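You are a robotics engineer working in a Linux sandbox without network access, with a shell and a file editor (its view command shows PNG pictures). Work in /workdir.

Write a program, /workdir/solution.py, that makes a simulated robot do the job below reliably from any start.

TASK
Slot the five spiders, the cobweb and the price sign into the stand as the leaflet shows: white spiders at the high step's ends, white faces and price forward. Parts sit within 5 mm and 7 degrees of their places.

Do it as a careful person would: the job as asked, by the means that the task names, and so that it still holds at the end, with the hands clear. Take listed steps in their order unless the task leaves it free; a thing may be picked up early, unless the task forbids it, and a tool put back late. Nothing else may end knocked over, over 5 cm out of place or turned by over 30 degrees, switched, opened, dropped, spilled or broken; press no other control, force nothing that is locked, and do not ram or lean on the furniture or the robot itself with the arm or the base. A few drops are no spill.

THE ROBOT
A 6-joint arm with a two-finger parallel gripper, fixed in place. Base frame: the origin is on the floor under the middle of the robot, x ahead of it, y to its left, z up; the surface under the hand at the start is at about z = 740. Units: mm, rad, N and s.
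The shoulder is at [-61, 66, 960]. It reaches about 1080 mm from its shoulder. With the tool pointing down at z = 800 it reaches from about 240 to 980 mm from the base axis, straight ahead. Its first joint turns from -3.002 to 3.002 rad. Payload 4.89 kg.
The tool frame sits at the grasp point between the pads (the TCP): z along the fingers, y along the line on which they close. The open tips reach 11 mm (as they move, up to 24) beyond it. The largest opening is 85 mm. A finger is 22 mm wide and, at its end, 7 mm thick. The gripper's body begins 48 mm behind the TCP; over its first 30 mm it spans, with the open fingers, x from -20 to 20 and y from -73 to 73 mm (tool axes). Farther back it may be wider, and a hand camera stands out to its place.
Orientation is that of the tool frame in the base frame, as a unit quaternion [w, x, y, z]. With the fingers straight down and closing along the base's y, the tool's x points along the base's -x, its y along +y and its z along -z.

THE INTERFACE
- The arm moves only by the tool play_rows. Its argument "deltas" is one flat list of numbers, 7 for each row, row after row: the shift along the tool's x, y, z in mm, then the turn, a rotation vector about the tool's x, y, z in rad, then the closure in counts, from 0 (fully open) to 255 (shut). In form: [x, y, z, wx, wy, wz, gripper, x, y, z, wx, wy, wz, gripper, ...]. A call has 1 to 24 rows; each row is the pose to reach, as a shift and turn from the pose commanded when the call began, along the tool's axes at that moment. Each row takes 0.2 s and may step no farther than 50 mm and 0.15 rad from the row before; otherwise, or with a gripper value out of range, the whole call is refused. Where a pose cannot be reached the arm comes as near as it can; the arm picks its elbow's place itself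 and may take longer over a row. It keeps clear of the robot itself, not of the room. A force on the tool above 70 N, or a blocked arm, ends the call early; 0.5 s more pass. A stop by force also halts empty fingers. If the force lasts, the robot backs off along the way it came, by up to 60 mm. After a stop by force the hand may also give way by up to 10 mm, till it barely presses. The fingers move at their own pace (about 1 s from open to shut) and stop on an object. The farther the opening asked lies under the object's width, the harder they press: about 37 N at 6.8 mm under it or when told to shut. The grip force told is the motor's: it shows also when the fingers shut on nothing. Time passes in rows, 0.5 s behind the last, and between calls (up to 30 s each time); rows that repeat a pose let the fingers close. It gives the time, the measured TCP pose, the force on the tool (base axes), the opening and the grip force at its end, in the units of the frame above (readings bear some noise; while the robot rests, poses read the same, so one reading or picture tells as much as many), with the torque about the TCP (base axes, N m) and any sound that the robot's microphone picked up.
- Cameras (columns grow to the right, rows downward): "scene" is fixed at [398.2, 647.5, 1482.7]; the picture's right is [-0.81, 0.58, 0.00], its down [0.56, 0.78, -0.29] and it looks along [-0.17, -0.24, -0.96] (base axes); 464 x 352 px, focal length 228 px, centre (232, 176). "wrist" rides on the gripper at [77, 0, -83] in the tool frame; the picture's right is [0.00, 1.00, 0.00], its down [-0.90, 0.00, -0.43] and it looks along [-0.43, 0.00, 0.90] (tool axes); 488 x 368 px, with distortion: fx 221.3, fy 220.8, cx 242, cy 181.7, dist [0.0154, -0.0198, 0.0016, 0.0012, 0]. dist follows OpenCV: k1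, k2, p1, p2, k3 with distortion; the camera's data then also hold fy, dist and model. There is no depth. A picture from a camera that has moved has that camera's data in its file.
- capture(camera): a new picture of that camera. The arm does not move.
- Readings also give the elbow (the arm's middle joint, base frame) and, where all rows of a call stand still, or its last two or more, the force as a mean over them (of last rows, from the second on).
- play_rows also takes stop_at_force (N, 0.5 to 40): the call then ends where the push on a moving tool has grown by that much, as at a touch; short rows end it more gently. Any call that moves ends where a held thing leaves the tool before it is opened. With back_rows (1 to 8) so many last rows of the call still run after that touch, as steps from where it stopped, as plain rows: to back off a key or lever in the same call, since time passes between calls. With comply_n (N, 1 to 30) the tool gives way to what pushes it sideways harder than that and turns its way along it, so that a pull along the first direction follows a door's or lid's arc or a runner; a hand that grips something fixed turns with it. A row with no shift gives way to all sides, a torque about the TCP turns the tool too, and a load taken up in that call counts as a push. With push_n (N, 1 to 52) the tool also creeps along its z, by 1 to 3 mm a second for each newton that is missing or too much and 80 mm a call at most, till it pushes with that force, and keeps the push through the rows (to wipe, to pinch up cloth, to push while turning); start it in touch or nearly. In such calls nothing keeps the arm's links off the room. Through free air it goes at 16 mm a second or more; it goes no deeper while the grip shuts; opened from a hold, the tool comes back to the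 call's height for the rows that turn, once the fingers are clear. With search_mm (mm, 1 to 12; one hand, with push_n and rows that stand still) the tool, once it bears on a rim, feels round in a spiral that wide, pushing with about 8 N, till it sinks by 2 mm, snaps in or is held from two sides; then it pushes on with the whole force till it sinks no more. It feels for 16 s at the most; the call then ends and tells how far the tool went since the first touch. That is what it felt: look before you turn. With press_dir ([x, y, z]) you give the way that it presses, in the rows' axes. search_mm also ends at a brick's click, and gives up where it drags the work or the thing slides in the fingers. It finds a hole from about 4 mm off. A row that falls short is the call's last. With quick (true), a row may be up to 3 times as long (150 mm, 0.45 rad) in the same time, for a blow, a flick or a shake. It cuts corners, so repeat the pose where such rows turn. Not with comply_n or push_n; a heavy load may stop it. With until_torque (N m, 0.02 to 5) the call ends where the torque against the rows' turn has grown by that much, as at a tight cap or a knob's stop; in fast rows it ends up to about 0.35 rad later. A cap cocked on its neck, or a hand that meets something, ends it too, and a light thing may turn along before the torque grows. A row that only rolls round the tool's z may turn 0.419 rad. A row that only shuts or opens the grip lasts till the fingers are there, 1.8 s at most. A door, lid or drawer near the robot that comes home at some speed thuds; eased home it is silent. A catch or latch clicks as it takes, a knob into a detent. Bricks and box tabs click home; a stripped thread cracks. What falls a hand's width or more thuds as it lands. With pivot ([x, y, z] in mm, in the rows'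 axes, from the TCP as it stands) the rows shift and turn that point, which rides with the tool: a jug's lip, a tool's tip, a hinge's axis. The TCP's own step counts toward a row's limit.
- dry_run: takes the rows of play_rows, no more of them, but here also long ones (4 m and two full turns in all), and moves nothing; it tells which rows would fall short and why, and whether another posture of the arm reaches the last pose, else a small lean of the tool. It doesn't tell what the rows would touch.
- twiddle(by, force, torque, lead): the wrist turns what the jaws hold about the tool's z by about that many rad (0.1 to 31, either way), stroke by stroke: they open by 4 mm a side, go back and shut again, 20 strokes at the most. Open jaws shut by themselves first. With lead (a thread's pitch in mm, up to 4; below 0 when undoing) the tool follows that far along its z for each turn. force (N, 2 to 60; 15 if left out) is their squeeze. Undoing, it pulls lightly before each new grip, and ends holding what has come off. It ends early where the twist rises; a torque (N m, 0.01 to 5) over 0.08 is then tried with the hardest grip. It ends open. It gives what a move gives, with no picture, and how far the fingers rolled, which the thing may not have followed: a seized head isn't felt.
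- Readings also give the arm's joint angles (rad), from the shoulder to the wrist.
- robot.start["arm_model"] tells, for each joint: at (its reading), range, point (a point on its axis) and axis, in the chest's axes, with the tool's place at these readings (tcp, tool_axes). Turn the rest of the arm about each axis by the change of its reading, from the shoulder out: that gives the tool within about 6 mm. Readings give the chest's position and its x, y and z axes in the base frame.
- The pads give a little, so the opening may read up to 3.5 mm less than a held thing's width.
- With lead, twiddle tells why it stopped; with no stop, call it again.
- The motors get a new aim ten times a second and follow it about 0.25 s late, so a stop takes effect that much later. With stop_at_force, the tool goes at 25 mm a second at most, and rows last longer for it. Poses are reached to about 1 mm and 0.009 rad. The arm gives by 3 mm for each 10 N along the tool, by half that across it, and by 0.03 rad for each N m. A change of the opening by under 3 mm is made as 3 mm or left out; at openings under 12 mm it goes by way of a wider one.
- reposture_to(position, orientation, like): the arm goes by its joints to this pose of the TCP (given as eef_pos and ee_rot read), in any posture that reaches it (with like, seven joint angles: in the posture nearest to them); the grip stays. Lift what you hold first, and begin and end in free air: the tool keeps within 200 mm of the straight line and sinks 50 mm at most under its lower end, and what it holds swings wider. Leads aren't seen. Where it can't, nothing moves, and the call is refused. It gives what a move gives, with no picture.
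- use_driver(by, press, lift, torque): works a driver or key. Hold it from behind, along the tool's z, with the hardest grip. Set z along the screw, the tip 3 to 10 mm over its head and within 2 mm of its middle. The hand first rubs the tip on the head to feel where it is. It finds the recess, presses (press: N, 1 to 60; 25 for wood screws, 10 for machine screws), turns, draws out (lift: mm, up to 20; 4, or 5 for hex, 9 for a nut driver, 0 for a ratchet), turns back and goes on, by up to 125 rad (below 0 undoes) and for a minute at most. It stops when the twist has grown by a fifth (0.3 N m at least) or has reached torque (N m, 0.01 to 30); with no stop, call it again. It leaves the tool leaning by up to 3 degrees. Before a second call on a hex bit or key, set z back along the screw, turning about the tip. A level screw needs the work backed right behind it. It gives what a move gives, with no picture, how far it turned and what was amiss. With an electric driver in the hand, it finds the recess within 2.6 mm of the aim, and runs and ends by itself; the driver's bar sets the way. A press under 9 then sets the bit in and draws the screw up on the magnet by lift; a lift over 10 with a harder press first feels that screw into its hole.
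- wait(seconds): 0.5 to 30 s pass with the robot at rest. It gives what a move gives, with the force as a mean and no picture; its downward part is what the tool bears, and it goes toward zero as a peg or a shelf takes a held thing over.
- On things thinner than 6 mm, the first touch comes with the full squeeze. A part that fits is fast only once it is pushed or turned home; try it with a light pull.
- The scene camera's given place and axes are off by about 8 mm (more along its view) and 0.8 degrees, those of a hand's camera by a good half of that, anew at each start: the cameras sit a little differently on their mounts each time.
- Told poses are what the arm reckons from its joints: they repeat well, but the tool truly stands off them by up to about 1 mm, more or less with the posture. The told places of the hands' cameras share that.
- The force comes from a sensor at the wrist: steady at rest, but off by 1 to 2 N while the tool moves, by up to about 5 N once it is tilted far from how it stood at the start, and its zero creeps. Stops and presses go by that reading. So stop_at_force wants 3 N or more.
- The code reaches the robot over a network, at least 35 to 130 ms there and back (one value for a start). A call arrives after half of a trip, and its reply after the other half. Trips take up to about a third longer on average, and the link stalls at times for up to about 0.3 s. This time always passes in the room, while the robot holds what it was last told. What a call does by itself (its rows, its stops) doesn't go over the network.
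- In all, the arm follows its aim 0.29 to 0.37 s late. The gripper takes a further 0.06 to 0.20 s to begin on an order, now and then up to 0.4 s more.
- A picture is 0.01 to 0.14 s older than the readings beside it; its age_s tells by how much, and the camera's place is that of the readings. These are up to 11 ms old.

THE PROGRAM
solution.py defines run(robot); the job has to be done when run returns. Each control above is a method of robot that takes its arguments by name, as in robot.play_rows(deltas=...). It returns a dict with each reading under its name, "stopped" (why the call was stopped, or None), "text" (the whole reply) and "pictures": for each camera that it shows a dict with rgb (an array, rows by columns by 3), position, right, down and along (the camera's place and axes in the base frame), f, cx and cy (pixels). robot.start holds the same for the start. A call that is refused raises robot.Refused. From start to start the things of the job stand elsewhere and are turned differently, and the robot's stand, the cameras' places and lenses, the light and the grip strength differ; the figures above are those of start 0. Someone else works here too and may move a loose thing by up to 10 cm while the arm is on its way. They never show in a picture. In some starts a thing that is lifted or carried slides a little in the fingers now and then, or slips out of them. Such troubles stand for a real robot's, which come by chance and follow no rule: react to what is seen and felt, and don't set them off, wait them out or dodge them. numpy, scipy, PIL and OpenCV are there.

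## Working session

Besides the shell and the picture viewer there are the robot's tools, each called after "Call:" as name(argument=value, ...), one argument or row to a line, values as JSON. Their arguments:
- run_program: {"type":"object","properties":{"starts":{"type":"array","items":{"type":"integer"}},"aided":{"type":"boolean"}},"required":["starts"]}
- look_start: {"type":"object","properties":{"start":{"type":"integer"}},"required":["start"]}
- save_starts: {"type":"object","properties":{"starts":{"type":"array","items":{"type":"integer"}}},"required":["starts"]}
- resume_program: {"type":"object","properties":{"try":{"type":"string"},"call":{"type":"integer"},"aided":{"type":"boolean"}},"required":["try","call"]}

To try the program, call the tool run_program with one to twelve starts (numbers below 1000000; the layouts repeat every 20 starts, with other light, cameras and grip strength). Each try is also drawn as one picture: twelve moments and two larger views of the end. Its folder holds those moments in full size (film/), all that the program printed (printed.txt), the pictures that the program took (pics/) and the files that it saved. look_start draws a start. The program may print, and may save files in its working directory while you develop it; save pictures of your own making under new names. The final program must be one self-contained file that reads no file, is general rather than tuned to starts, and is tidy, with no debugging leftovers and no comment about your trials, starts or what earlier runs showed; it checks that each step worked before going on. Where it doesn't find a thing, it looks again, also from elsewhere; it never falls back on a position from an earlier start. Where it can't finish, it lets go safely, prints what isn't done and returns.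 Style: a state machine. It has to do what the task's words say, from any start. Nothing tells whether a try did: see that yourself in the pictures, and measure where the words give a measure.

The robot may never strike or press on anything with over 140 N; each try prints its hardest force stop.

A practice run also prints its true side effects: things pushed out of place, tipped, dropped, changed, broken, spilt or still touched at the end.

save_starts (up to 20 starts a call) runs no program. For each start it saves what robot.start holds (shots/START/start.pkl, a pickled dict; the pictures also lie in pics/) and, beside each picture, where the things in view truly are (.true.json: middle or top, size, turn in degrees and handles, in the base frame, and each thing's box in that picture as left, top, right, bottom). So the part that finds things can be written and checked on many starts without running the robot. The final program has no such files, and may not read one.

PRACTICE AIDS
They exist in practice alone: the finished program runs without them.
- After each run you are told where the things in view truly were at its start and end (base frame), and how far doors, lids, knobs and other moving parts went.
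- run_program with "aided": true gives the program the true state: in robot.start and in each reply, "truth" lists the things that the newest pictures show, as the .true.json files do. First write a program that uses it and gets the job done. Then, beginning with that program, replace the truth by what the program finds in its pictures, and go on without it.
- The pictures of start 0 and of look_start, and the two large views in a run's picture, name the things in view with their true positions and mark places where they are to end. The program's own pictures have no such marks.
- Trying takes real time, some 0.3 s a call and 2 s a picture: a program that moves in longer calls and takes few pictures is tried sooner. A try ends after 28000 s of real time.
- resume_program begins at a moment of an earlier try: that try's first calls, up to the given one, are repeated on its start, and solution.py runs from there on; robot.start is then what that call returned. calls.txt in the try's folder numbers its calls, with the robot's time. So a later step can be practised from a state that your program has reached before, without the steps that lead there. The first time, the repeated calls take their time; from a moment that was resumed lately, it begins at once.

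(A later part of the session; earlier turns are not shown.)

View /workdir/tmp/a.png

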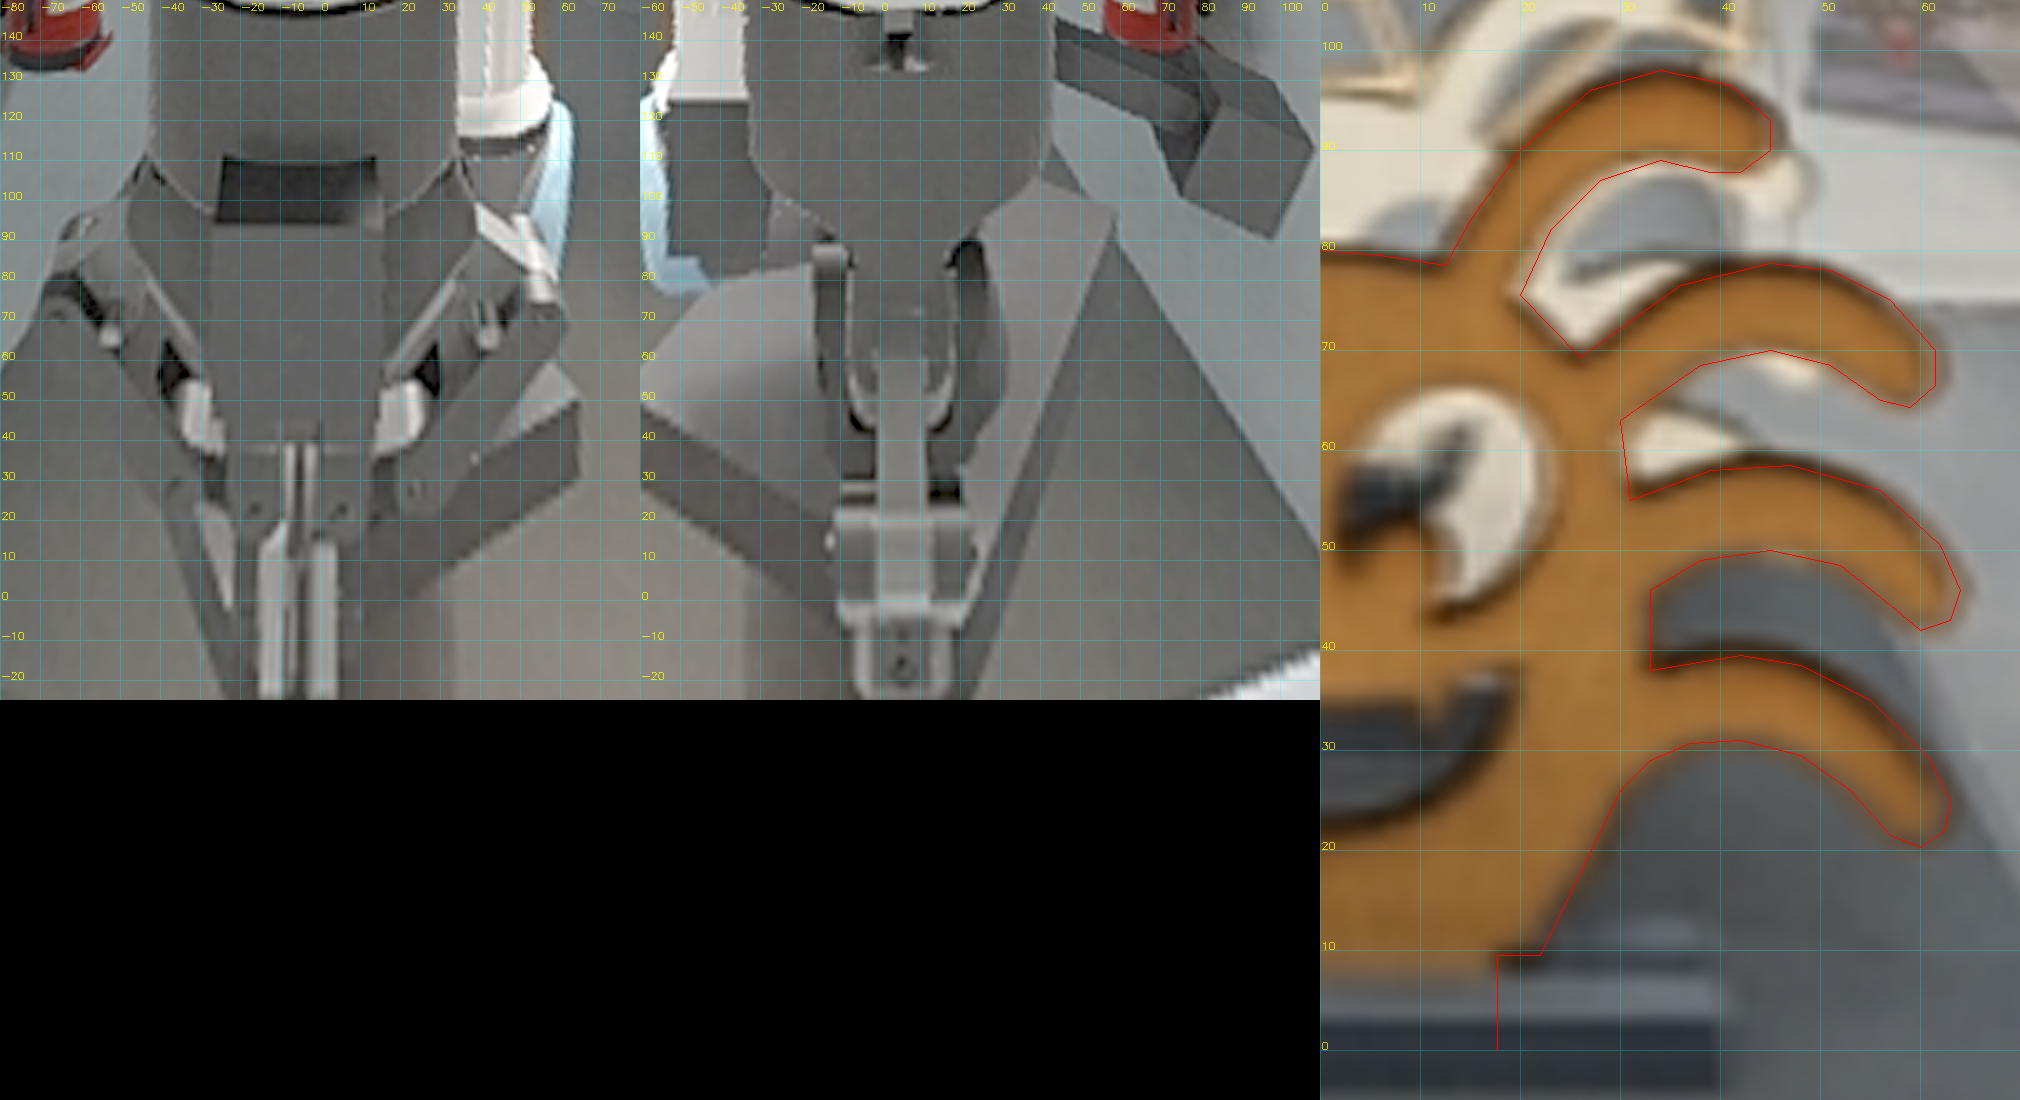

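```bash
cd /workdir; ls; ls tmp runs; cat tmp/lib.py; cat tmp/geo.py; cat tmp/t1.py
```

```text
pics
runs
shots
solution.py
start0
tmp
runs:
002_start1
003_start16
004_start16
005_start16
006_start16
007_start0
007_start1
007_start16
007_start2
007_start3
007_start4
008_start0
008_start16
008_start2
008_start3
008_start5
008_start6
008_start7
008_start8

tmp:
a.png
b.png
corr16.npy
geo.py
lib.py
m_scene0.png
m_scene1.png
m_wrist0.png
m_wrist1.png
mont.py
show.py
t1.py
t2.py
t3.py
t4.py
tr.py
import numpy as np, pickle, cv2
from scipy.spatial.transform import Rotation as Rot
CAM_P=np.array([77.,0,-83]); 
_a=np.array([-0.4301,0,0.9028]); CAM_R=np.column_stack([[0,1,0],np.cross(_a,[0,1,0]),_a])
def q2R(q): return Rot.from_quat([q[1],q[2],q[3],q[0]]).as_matrix()
def rv(v): return cv2.Rodrigues(np.array(v,float))[0]
def wrap(a): return (a+np.pi)%(2*np.pi)-np.pi
def att(yaw,tilt=0.,lean=0.):
    c,s=np.cos(yaw),np.sin(yaw)
    return np.array([[-c,-s,0],[-s,c,0],[0,0,-1.]])@rv([lean,0,0])@rv([0,-tilt,0])
down=att
def angles(R):
    yaw=np.arctan2(-R[0,1],R[1,1]); lean=np.arcsin(-R[2,1]); z=att(yaw,0,lean).T@R[:,2]
    return np.array([yaw,np.arctan2(-z[0],z[2]),lean])
class Arm:
    def __init__(s,robot):
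        s.r=robot; s.last=robot.start; s.grip=0; s.n=0
    def pose(s): return np.array(s.last['eef_pos'],float), q2R(s.last['ee_rot'])
    def rows(s,deltas,**k):
        s.last=s.r.play_rows(deltas=[float(x) for x in np.ravel(deltas)],**k); return s.last
    def go(s,p,R,grip=None,step=40,astep=0.13,**k):
        if grip is not None: s.grip=grip
        p=np.array(p,float)
        for _ in range(6):
            p0,R0=s.pose(); a0=angles(R0); a1=angles(R)
            az=lambda p: np.arctan2(p[1],p[0]-60)-np.arcsin(11/np.hypot(p[1],p[0]-60))
            a0[0]=az(p0)+wrap(a0[0]-az(p0)); a1[0]=az(p)+wrap(a1[0]-az(p))
            n=max(1,int(np.ceil(max(np.linalg.norm(p-p0)/step,np.linalg.norm(a1-a0)/astep))))
            m=min(n,24)
            s.rows([list(R0.T@(p-p0)*i/n)+list(Rot.from_matrix(R0.T@att(*(a0+(a1-a0)*i/n))).as_rotvec())+[s.grip] for i in range(1,m+1)],**k)
            if s.last['stopped'] or 'out of reach' in s.last['text']: print('stopped',s.last['text']); break
            if m==n: break
        return s.last
    def look(s,eye,target,yaw=None):
        eye=np.array(eye,float); a=np.array(target,float)-eye; a/=np.linalg.norm(a)
        if yaw is None: right=np.cross([0,0,1.],a)
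        else: right=np.array([-np.sin(yaw),np.cos(yaw),0]); right-=a*(right@a)
        right/=np.linalg.norm(right)
        C=np.column_stack([right,np.cross(a,right),a]); R=C@CAM_R.T
        return s.go(eye-R@CAM_P,R)
    def snap(s,name,cam='wrist'):
        r=s.r.capture(camera=cam)
        pickle.dump({'pic':r['pictures'][cam],'last':{k:v for k,v in s.last.items() if k!='pictures'},'truth':r.get('truth')},open(name+'.pkl','wb'))
        return r
def frame(c,yaw):
    y=np.radians(yaw); X=np.array([np.cos(y),np.sin(y),0]); Y=np.array([-np.sin(y),np.cos(y),0])
    return lambda x,yy,z: np.array([c[0],c[1],740.])+X*x+Y*yy+np.array([0,0,z])
def rep(a,tag,p=None,R=None):
    l=a.last; p0,R0=a.pose()
    print(tag,l['eef_pos'],'err',None if p is None else (p0-p).round(2),None if R is None else Rot.from_matrix(R0@R.T).as_rotvec().round(4),'F',l['wrist_force'],'T',l['torque'],'gap',l['finger_gap'],l['gripper_force'],l['stopped'])
import numpy as np, cv2, pickle
from scipy.spatial.transform import Rotation as Rot
from scipy.optimize import least_squares
def load(f): return pickle.load(open(f,'rb'))
class View:
    def __init__(s,pic,corr=np.zeros(6)):
        s.pic=pic; s.rgb=pic['rgb']
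        C=np.column_stack([pic['right'],pic['down'],pic['along']]); u,_,vt=np.linalg.svd(C); s.C0=u@vt; s.p0=np.array(pic['position'],float)
        s.K=np.array([[pic['f'],0,pic['cx']],[0,pic.get('fy',pic['f']),pic['cy']],[0,0,1.]]); s.d=np.array(pic.get('dist',np.zeros(5)),float)
        s.set(corr)
    def set(s,corr):
        s.p=s.p0+s.C0@corr[:3]; s.C=s.C0@Rot.from_rotvec(corr[3:6]).as_matrix(); return s
    def proj(s,P):
        q=(np.asarray(P,float)-s.p)@s.C; x=q[...,0]/q[...,2]; y=q[...,1]/q[...,2]; r=x*x+y*y; k1,k2,p1,p2,k3=s.d
        g=1+r*(k1+r*(k2+r*k3))
        return np.stack([(x*g+2*p1*x*y+p2*(r+2*x*x))*s.K[0,0]+s.K[0,2],(y*g+p1*(r+2*y*y)+2*p2*x*y)*s.K[1,1]+s.K[1,2]],-1)
    def ray(s,uv):
        n=cv2.undistortPoints(np.asarray(uv,float).reshape(-1,1,2),s.K,s.d).reshape(-1,2)
        return np.column_stack([n,np.ones(len(n))])@s.C.T
    def onz(s,uv,z):
        r=s.ray(uv); return s.p+r*((z-s.p[2])/r[:,2])[:,None]
    def rect(s,o,ex,ey,xr,yr,res):
        xs=np.arange(xr[0],xr[1],res); ys=np.arange(yr[1],yr[0],-res)
        P=np.array(o)+xs[None,:,None]*np.array(ex)+ys[:,None,None]*np.array(ey)
        uv=s.proj(P).astype(np.float32); return cv2.remap(s.rgb,uv[...,0],uv[...,1],cv2.INTER_CUBIC)
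def axes(yaw):
    return np.array([np.cos(yaw),np.sin(yaw),0]),np.array([-np.sin(yaw),np.cos(yaw),0])
def grid(im,xr,yr,res,step=10):
    im=im.copy(); o=im.copy()
    for x in range(int(np.ceil(xr[0]/step))*step,int(xr[1]),step):
        c=int(round((x-xr[0])/res)); cv2.line(o,(c,0),(c,im.shape[0]),(0,255,255),1); cv2.putText(im,str(x),(c+1,10),0,0.35,(255,255,0),1)
    for y in range(int(np.ceil(yr[0]/step))*step,int(yr[1]),step):
        c=int(round((yr[1]-y)/res)); cv2.line(o,(0,c),(im.shape[1],c),(0,255,255),1); cv2.putText(im,str(y),(1,c-1),0,0.35,(255,255,0),1)
    return cv2.addWeighted(im,0.75,o,0.25,0)
from geo import *
R='../runs/003_start16/'
S0=np.array([[0,55,64],[0,15,64],[-140,15,64],[140,15,64],[-105,-41,32],[105,-41,32],[0,-41,32.]])
def world(S,q):
    X,Y=axes(q[2]); return np.array([q[0],q[1],740])+S[:,:1]*X+S[:,1:2]*Y+S[:,2:]*np.array([0,0,1])
q0=np.array([313,383,np.radians(-36)])
obs=[]
for n in ['stand0','stand1','stand2','A0','A1','A2','A3','B0','B1','B2','B3']:
    v=View(load(R+n+'.pkl')['pic']); im=v.rgb.astype(np.float32)
    b=im[...,2]; bg=cv2.morphologyEx(b,cv2.MORPH_CLOSE,np.ones((9,9))); dk=np.clip(1-b/bg,0,1)
    nl,lab,st,cen=cv2.connectedComponentsWithStats((dk>0.35).astype(np.uint8))
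    uv=v.proj(world(S0,q0))
    for k in range(7):
        d=np.linalg.norm(cen-uv[k],axis=1); d[st[:,4]<10]=99; j=d.argmin()
        if d[j]<8 and 25<uv[k,0]<463 and 10<uv[k,1]<260:
            m=cv2.dilate((lab==j).astype(np.uint8),np.ones((3,3)))>0
            yy,xx=np.nonzero(m); w=np.clip(dk[m]-0.08,0,1)
            P=v.onz(np.column_stack([xx,yy]),740+S0[k,2]); X,Y=axes(q0[2])
            dist=np.linalg.norm(P-v.p,axis=1); dep=(P-v.p)@v.C[:,2]; area=dep**3/(221**2*(v.p[2]-740-S0[k,2]))
            w2=w*area; c=(P*w2[:,None]).sum(0)/w2.sum()
            L=np.sqrt(12*(((P-c)@X)**2*w2).sum()/w2.sum())
            print(n,k,np.round([(c[:2]-q0[:2])@X[:2],(c[:2]-q0[:2])@Y[:2]],1),round(L,1),round(w2.sum()/L/w.max(),2),round(w.max(),2))
            if abs(L-(25 if k==6 else 37))<3: obs.append((v,k,v.proj(c)))
def res(x):
    S=S0.copy(); S[0,1]=x[9]; S[2,0]=-x[10]; S[3,0]=x[10]; S[4,0]=-x[11]; S[5,0]=x[11]; S[4:,1]=x[12]; S[4:,2]=x[13]; S[:4,2]=x[14]
    W=world(S,x[6:9]); return np.concatenate([v.set(x[:6]).proj(W[k])-u for v,k,u in obs]+[x[:3]/30,x[3:6]*10])
r=least_squares(res,np.r_[np.zeros(6),q0,55,140,105,-41,32,64],loss='soft_l1',f_scale=0.3)
np.set_printoptions(suppress=True,precision=3,linewidth=150); print(r.x,np.degrees(r.x[[3,4,5,8]])); print(r.fun.round(2))
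np.save('corr16.npy',r.x[:6])
```

```bash
cd /workdir; cat shots/0/pics/*scene.true.json | head -150; ls shots/0 shots/0/pics; cat solution.py | tail -80
```

```text
{"time_s": 0.0, "things": [{"name": "stepped display stand", "centre": [332.0, 474.0, 772.0], "size": [410.0, 140.0, 64.0], "yaw": 124.0, "tilt": 0, "foot_top_z": [740.0, 804.0], "box": [150, 142, 289, 231]}, {"name": "brown display spider", "centre": [18.0, 661.0, 803.0], "size": [128.0, 98.0, 3.0], "yaw": -40.0, "tilt": 90, "foot_top_z": [753.0, 852.0], "box": [313, 166, 361, 177]}, {"name": "brown display spider", "centre": [517.0, 192.0, 803.0], "size": [128.0, 98.0, 3.0], "yaw": -54.0, "tilt": 90, "foot_top_z": [753.0, 852.0], "box": [96, 136, 139, 157]}, {"name": "brown display spider", "centre": [614.0, 262.0, 803.0], "size": [128.0, 98.0, 3.0], "yaw": -54.0, "tilt": 90, "foot_top_z": [753.0, 852.0], "box": [76, 173, 122, 191]}, {"name": "white display spider", "centre": [56.0, 707.0, 803.0], "size": [128.0, 98.0, 3.0], "yaw": -40.0, "tilt": 90, "foot_top_z": [753.0, 852.0], "box": [314, 186, 363, 196]}, {"name": "white display spider", "centre": [565.0, 227.0, 803.0], "size": [128.0, 98.0, 3.0], "yaw": -54.0, "tilt": 90, "foot_top_z": [753.0, 852.0], "box": [86, 154, 131, 173]}, {"name": "cobweb cutout", "centre": [93.0, 751.0, 836.0], "size": [133.0, 165.0, 3.0], "yaw": -40.0, "tilt": 92, "foot_top_z": [753.0, 918.0], "box": [319, 202, 379, 215]}, {"name": "price sign", "centre": [468.0, 157.0, 782.0], "size": [58.0, 57.0, 3.0], "yaw": -54.0, "tilt": 90, "foot_top_z": [753.0, 810.0], "box": [117, 127, 138, 139]}, {"name": "spider and cobweb board", "centre": [37.0, 684.0, 751.0], "size": [160.0, 220.0, 22.0], "yaw": -40.0, "tilt": 0, "foot_top_z": [740.0, 761.0], "box": [304, 153, 359, 223]}]}shots/0:
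pics
start.pkl

shots/0/pics:
000_scene.json
000_scene.png
000_scene.true.json
000_wrist.json
000_wrist.png
000_wrist.true.json
    c,s=np.cos(yaw),np.sin(yaw)
    return np.array([[-c,-s,0],[-s,c,0],[0,0,-1.]])@rv([lean,0,0])@rv([0,-tilt,0])
down=att
def angles(R):
    yaw=np.arctan2(-R[0,1],R[1,1]); lean=np.arcsin(-R[2,1]); z=att(yaw,0,lean).T@R[:,2]
    return np.array([yaw,np.arctan2(-z[0],z[2]),lean])
class Arm:
    def __init__(s,robot):
        s.r=robot; s.last=robot.start; s.grip=0; s.n=0
    def pose(s): return np.array(s.last['eef_pos'],float), q2R(s.last['ee_rot'])
    def rows(s,deltas,**k):
        s.last=s.r.play_rows(deltas=[float(x) for x in np.ravel(deltas)],**k); return s.last
    def go(s,p,R,grip=None,step=40,astep=0.13,**k):
        if grip is not None: s.grip=grip
        p=np.array(p,float)
        for _ in range(6):
            p0,R0=s.pose(); a0=angles(R0); a1=angles(R)
            az=lambda p: np.arctan2(p[1],p[0]-60)-np.arcsin(11/np.hypot(p[1],p[0]-60))
            a0[0]=az(p0)+wrap(a0[0]-az(p0)); a1[0]=az(p)+wrap(a1[0]-az(p))
            n=max(1,int(np.ceil(max(np.linalg.norm(p-p0)/step,np.linalg.norm(a1-a0)/astep))))
            m=min(n,24)
            s.rows([list(R0.T@(p-p0)*i/n)+list(Rot.from_matrix(R0.T@att(*(a0+(a1-a0)*i/n))).as_rotvec())+[s.grip] for i in range(1,m+1)],**k)
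            if s.last['stopped'] or 'out of reach' in s.last['text']: print('stopped',s.last['text']); break
            if m==n: break
        return s.last
    def look(s,eye,target,yaw=None):
        eye=np.array(eye,float); a=np.array(target,float)-eye; a/=np.linalg.norm(a)
        if yaw is None: right=np.cross([0,0,1.],a)
        else: right=np.array([-np.sin(yaw),np.cos(yaw),0]); right-=a*(right@a)
        right/=np.linalg.norm(right)
        C=np.column_stack([right,np.cross(a,right),a]); R=C@CAM_R.T
        return s.go(eye-R@CAM_P,R)
    def snap(s,name,cam='wrist'):
        r=s.r.capture(camera=cam)
        pickle.dump({'pic':r['pictures'][cam],'last':{k:v for k,v in s.last.items() if k!='pictures'},'truth':r.get('truth')},open(name+'.pkl','wb'))
        return r
def frame(c,yaw):
    y=np.radians(yaw); X=np.array([np.cos(y),np.sin(y),0]); Y=np.array([-np.sin(y),np.cos(y),0])
    return lambda x,yy,z: np.array([c[0],c[1],740.])+X*x+Y*yy+np.array([0,0,z])
def rep(a,tag,p=None,R=None):
    l=a.last; p0,R0=a.pose()
    print(tag,l['eef_pos'],'err',None if p is None else (p0-p).round(2),None if R is None else Rot.from_matrix(R0@R.T).as_rotvec().round(4),'F',l['wrist_force'],'T',l['torque'],'gap',l['finger_gap'],l['gripper_force'],l['stopped'])
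def run(robot):
    a=Arm(robot)
    T=robot.start['truth']
    sg=[t for t in T if t['name']=='price sign'][0]; st=[t for t in T if 'stand' in t['name']][0]
    yaw=sg['yaw']; B=frame(sg['centre'],yaw); R=down(np.radians(yaw))
    a.go([*a.pose()[0][:2],1080],R)
    out=open('log.txt','w'); prev=[None]
    def log(tag,name,snap=False):
        T=(a.snap(tag) if snap else a.last)['truth']; p,Rr=a.pose()
        c=[t for t in T if name in t['name']]
        if not c: return
        t=min(c,key=lambda t:np.linalg.norm(np.array(t['centre'])-p))
        d=att(angles(Rr)[0]).T@(np.array(t['centre'])-p)
        if prev[0] is None or np.linalg.norm(d-prev[0])>2.2:
            print(name,tag,a.last['clock'],d.round(1),t['tilt'],t['foot_top_z'][1]-t['foot_top_z'][0],a.last['finger_gap'],file=out,flush=True); prev[0]=d
        return a.last['finger_gap']>1
    for name,x,y,z,tilt in [('white',0,120,46,0),('brown',38,60,58,-60),('price',0,0,25,0)]:
        R=att(np.radians(yaw),np.radians(tilt)); R2=att(np.radians(yaw+(60 if tilt==0 else 20)),np.radians(tilt))
        p=B(x,y,13+z)-R[:,2]*24; prev[0]=None
        a.go(p+[0,0,130],R,grip=170); a.snap('pre'); a.go(p-R[:,2]*50,R)
        a.go(p,R,step=20)
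        a.grip=255; a.rows([0]*6+[255]); log('shut',name)
        a.go(p+[0,0,15],R,step=5); log('lift',name)
        a.go(p+[0,0,150],R); log('up',name)
        q=np.array([*st['centre'][:2],1000])
        for i in range(3):
            a.go(q,R2)
            if not log('there',name): break
            a.rows([[0]*6+[255]]*15)
            if not log('rest',name): break
            a.go(p+[0,0,150],R)
            if not log('back',name): break
        print('end',a.last['clock'],file=out,flush=True)
        a.go(p+[0,0,150],R); a.go(p+[0,0,30],R); a.go(p-[0,0,1],R,stop_at_force=3); a.grip=200; a.rows([0]*6+[200]); a.go(p-R[:,2]*50,R); a.go(p+[0,0,150],R)
import builtins
_p=builtins.print
def print(*a,**k):
    if 'file' in k: _p(*a,**k)
```

View /workdir/start0/pics/000_scene.png

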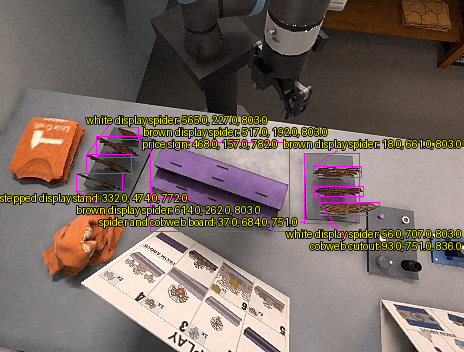

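```bash
cd /workdir/tmp; cat show.py; ls ../runs/003_start16 ../runs/005_start16 ../runs/006_start16 ../runs/007_start0/pics; python show.py a.png 1 3 ../runs/003_start16/stand0.pkl ../runs/003_start16/stand1.pkl ../runs/003_start16/stand2.pkl ../runs/003_start16/A0.pkl ../runs/003_start16/A1.pkl ../runs/003_start16/A2.pkl ../runs/003_start16/B0.pkl ../runs/003_start16/B1.pkl ../runs/003_start16/B2.pkl
```

```text
import sys,pickle,cv2,numpy as np
def load(f): return pickle.load(open(f,'rb'))
def mont(files,out,scale=2,cols=2):
    ims=[]
    for f in files:
        im=load(f)['pic']['rgb'][:,:,::-1] if f.endswith('pkl') else cv2.imread(f)
        im=cv2.resize(im,None,fx=scale,fy=scale,interpolation=cv2.INTER_CUBIC); cv2.putText(im,f.split('/')[-1],(5,20),0,0.6,(0,255,255),1); ims.append(im)
    H=max(i.shape[0] for i in ims); W=max(i.shape[1] for i in ims)
    ims=[cv2.copyMakeBorder(i,0,H-i.shape[0],0,W-i.shape[1],0) for i in ims]
    while len(ims)%cols: ims.append(np.zeros_like(ims[0]))
    cv2.imwrite(out,np.vstack([np.hstack(ims[i:i+cols]) for i in range(0,len(ims),cols)]))
if __name__=='__main__': mont(sys.argv[4:],sys.argv[1],float(sys.argv[2]),int(sys.argv[3]))
../runs/003_start16:
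A0.pkl
A1.pkl
A2.pkl
A3.pkl
B0.pkl
B1.pkl
B2.pkl
B3.pkl
calls.txt
film
film.png
leaf0.pkl
leaf1.pkl
leaf2.pkl
leaf3.pkl
leaf4.pkl
leaf5.pkl
leaf6.pkl
pics
printed.txt
solution.py
stand0.pkl
stand1.pkl
stand2.pkl

../runs/005_start16:
above.pkl
at.pkl
calls.txt
film
film.png
held.pkl
in.pkl
pics
pre0.pkl
printed.txt
shut.pkl
side.pkl
solution.py
web.pkl

../runs/006_start16:
calls.txt
film
film.png
pics
printed.txt
solution.py

../runs/007_start0/pics:
000_scene.json
000_scene.png
000_wrist.json
000_wrist.png
004_wrist.json
004_wrist.png
010_wrist.json
010_wrist.png
023_wrist.json
023_wrist.png
031_wrist.json
031_wrist.png
037_wrist.json
037_wrist.png
050_wrist.json
050_wrist.png
```

View /workdir/tmp/a.png

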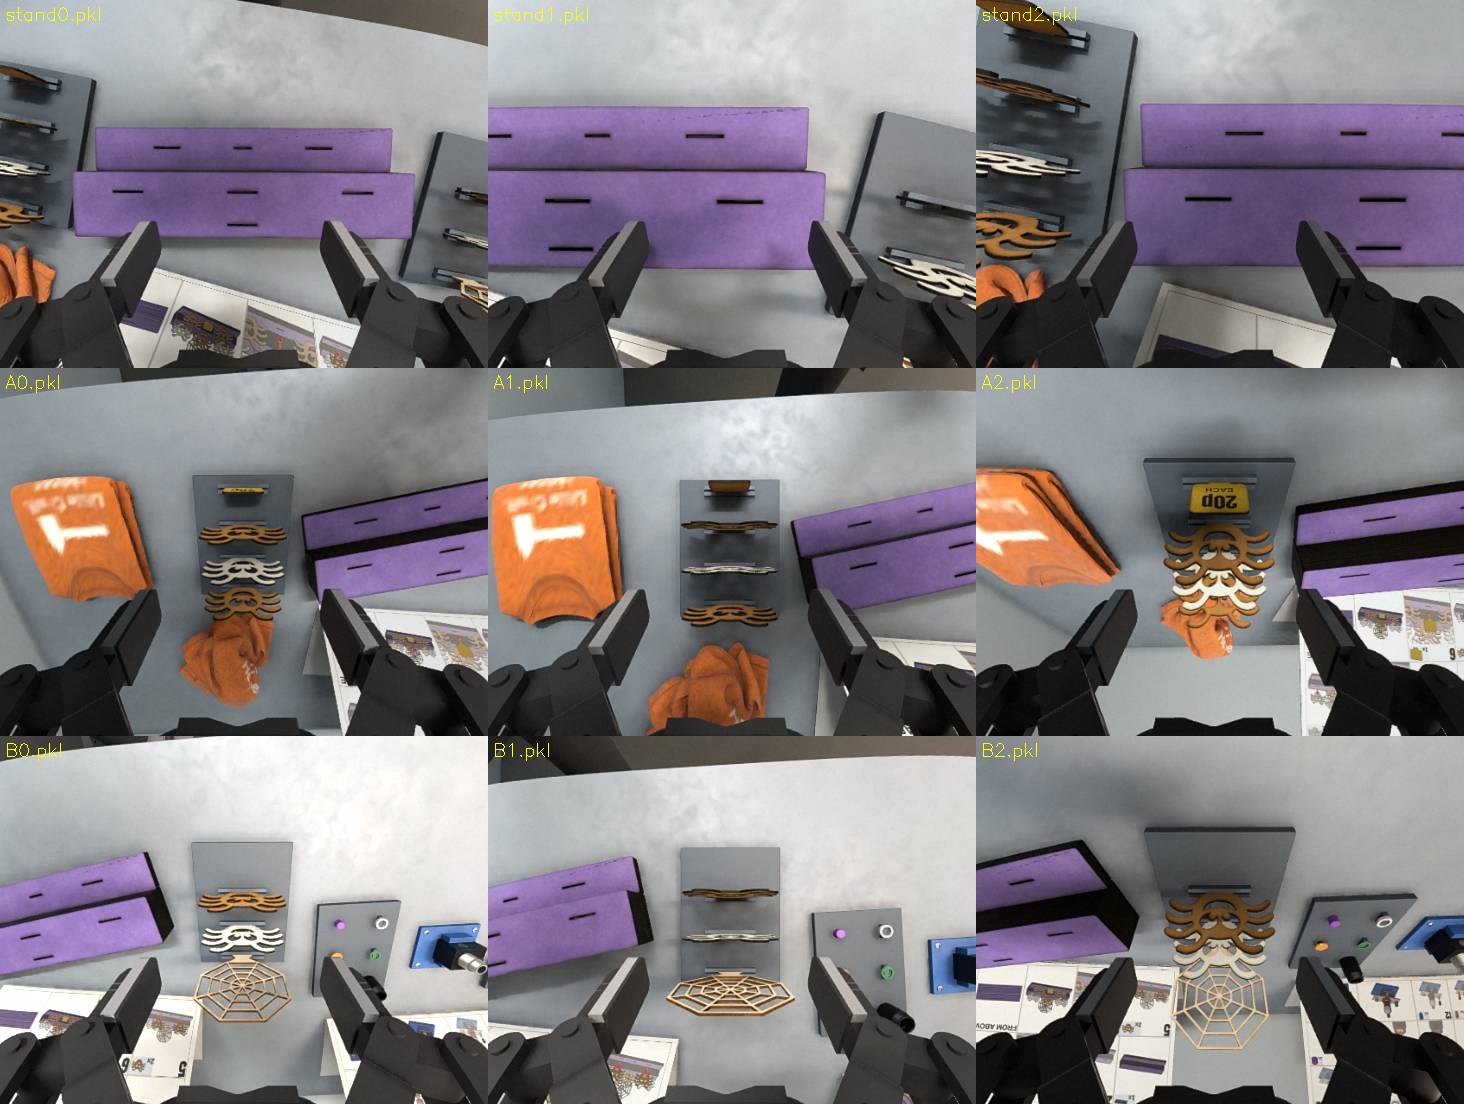

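```bash
cd /workdir/tmp; python show.py a.png 1.6 2 ../runs/003_start16/leaf0.pkl ../runs/003_start16/leaf1.pkl ../runs/003_start16/leaf2.pkl ../runs/003_start16/leaf3.pkl ../runs/003_start16/leaf4.pkl ../runs/003_start16/leaf5.pkl; python show.py b.png 1.3 3 ../runs/005_start16/held.pkl ../runs/005_start16/above.pkl ../runs/005_start16/side.pkl ../runs/007_start0/pics/010_wrist.png ../runs/007_start0/pics/023_wrist.png ../runs/007_start0/pics/037_wrist.png ../runs/007_start0/pics/031_wrist.png ../runs/007_start0/pics/050_wrist.png ../runs/007_start0/pics/004_wrist.png
```

```text
(no output)
```

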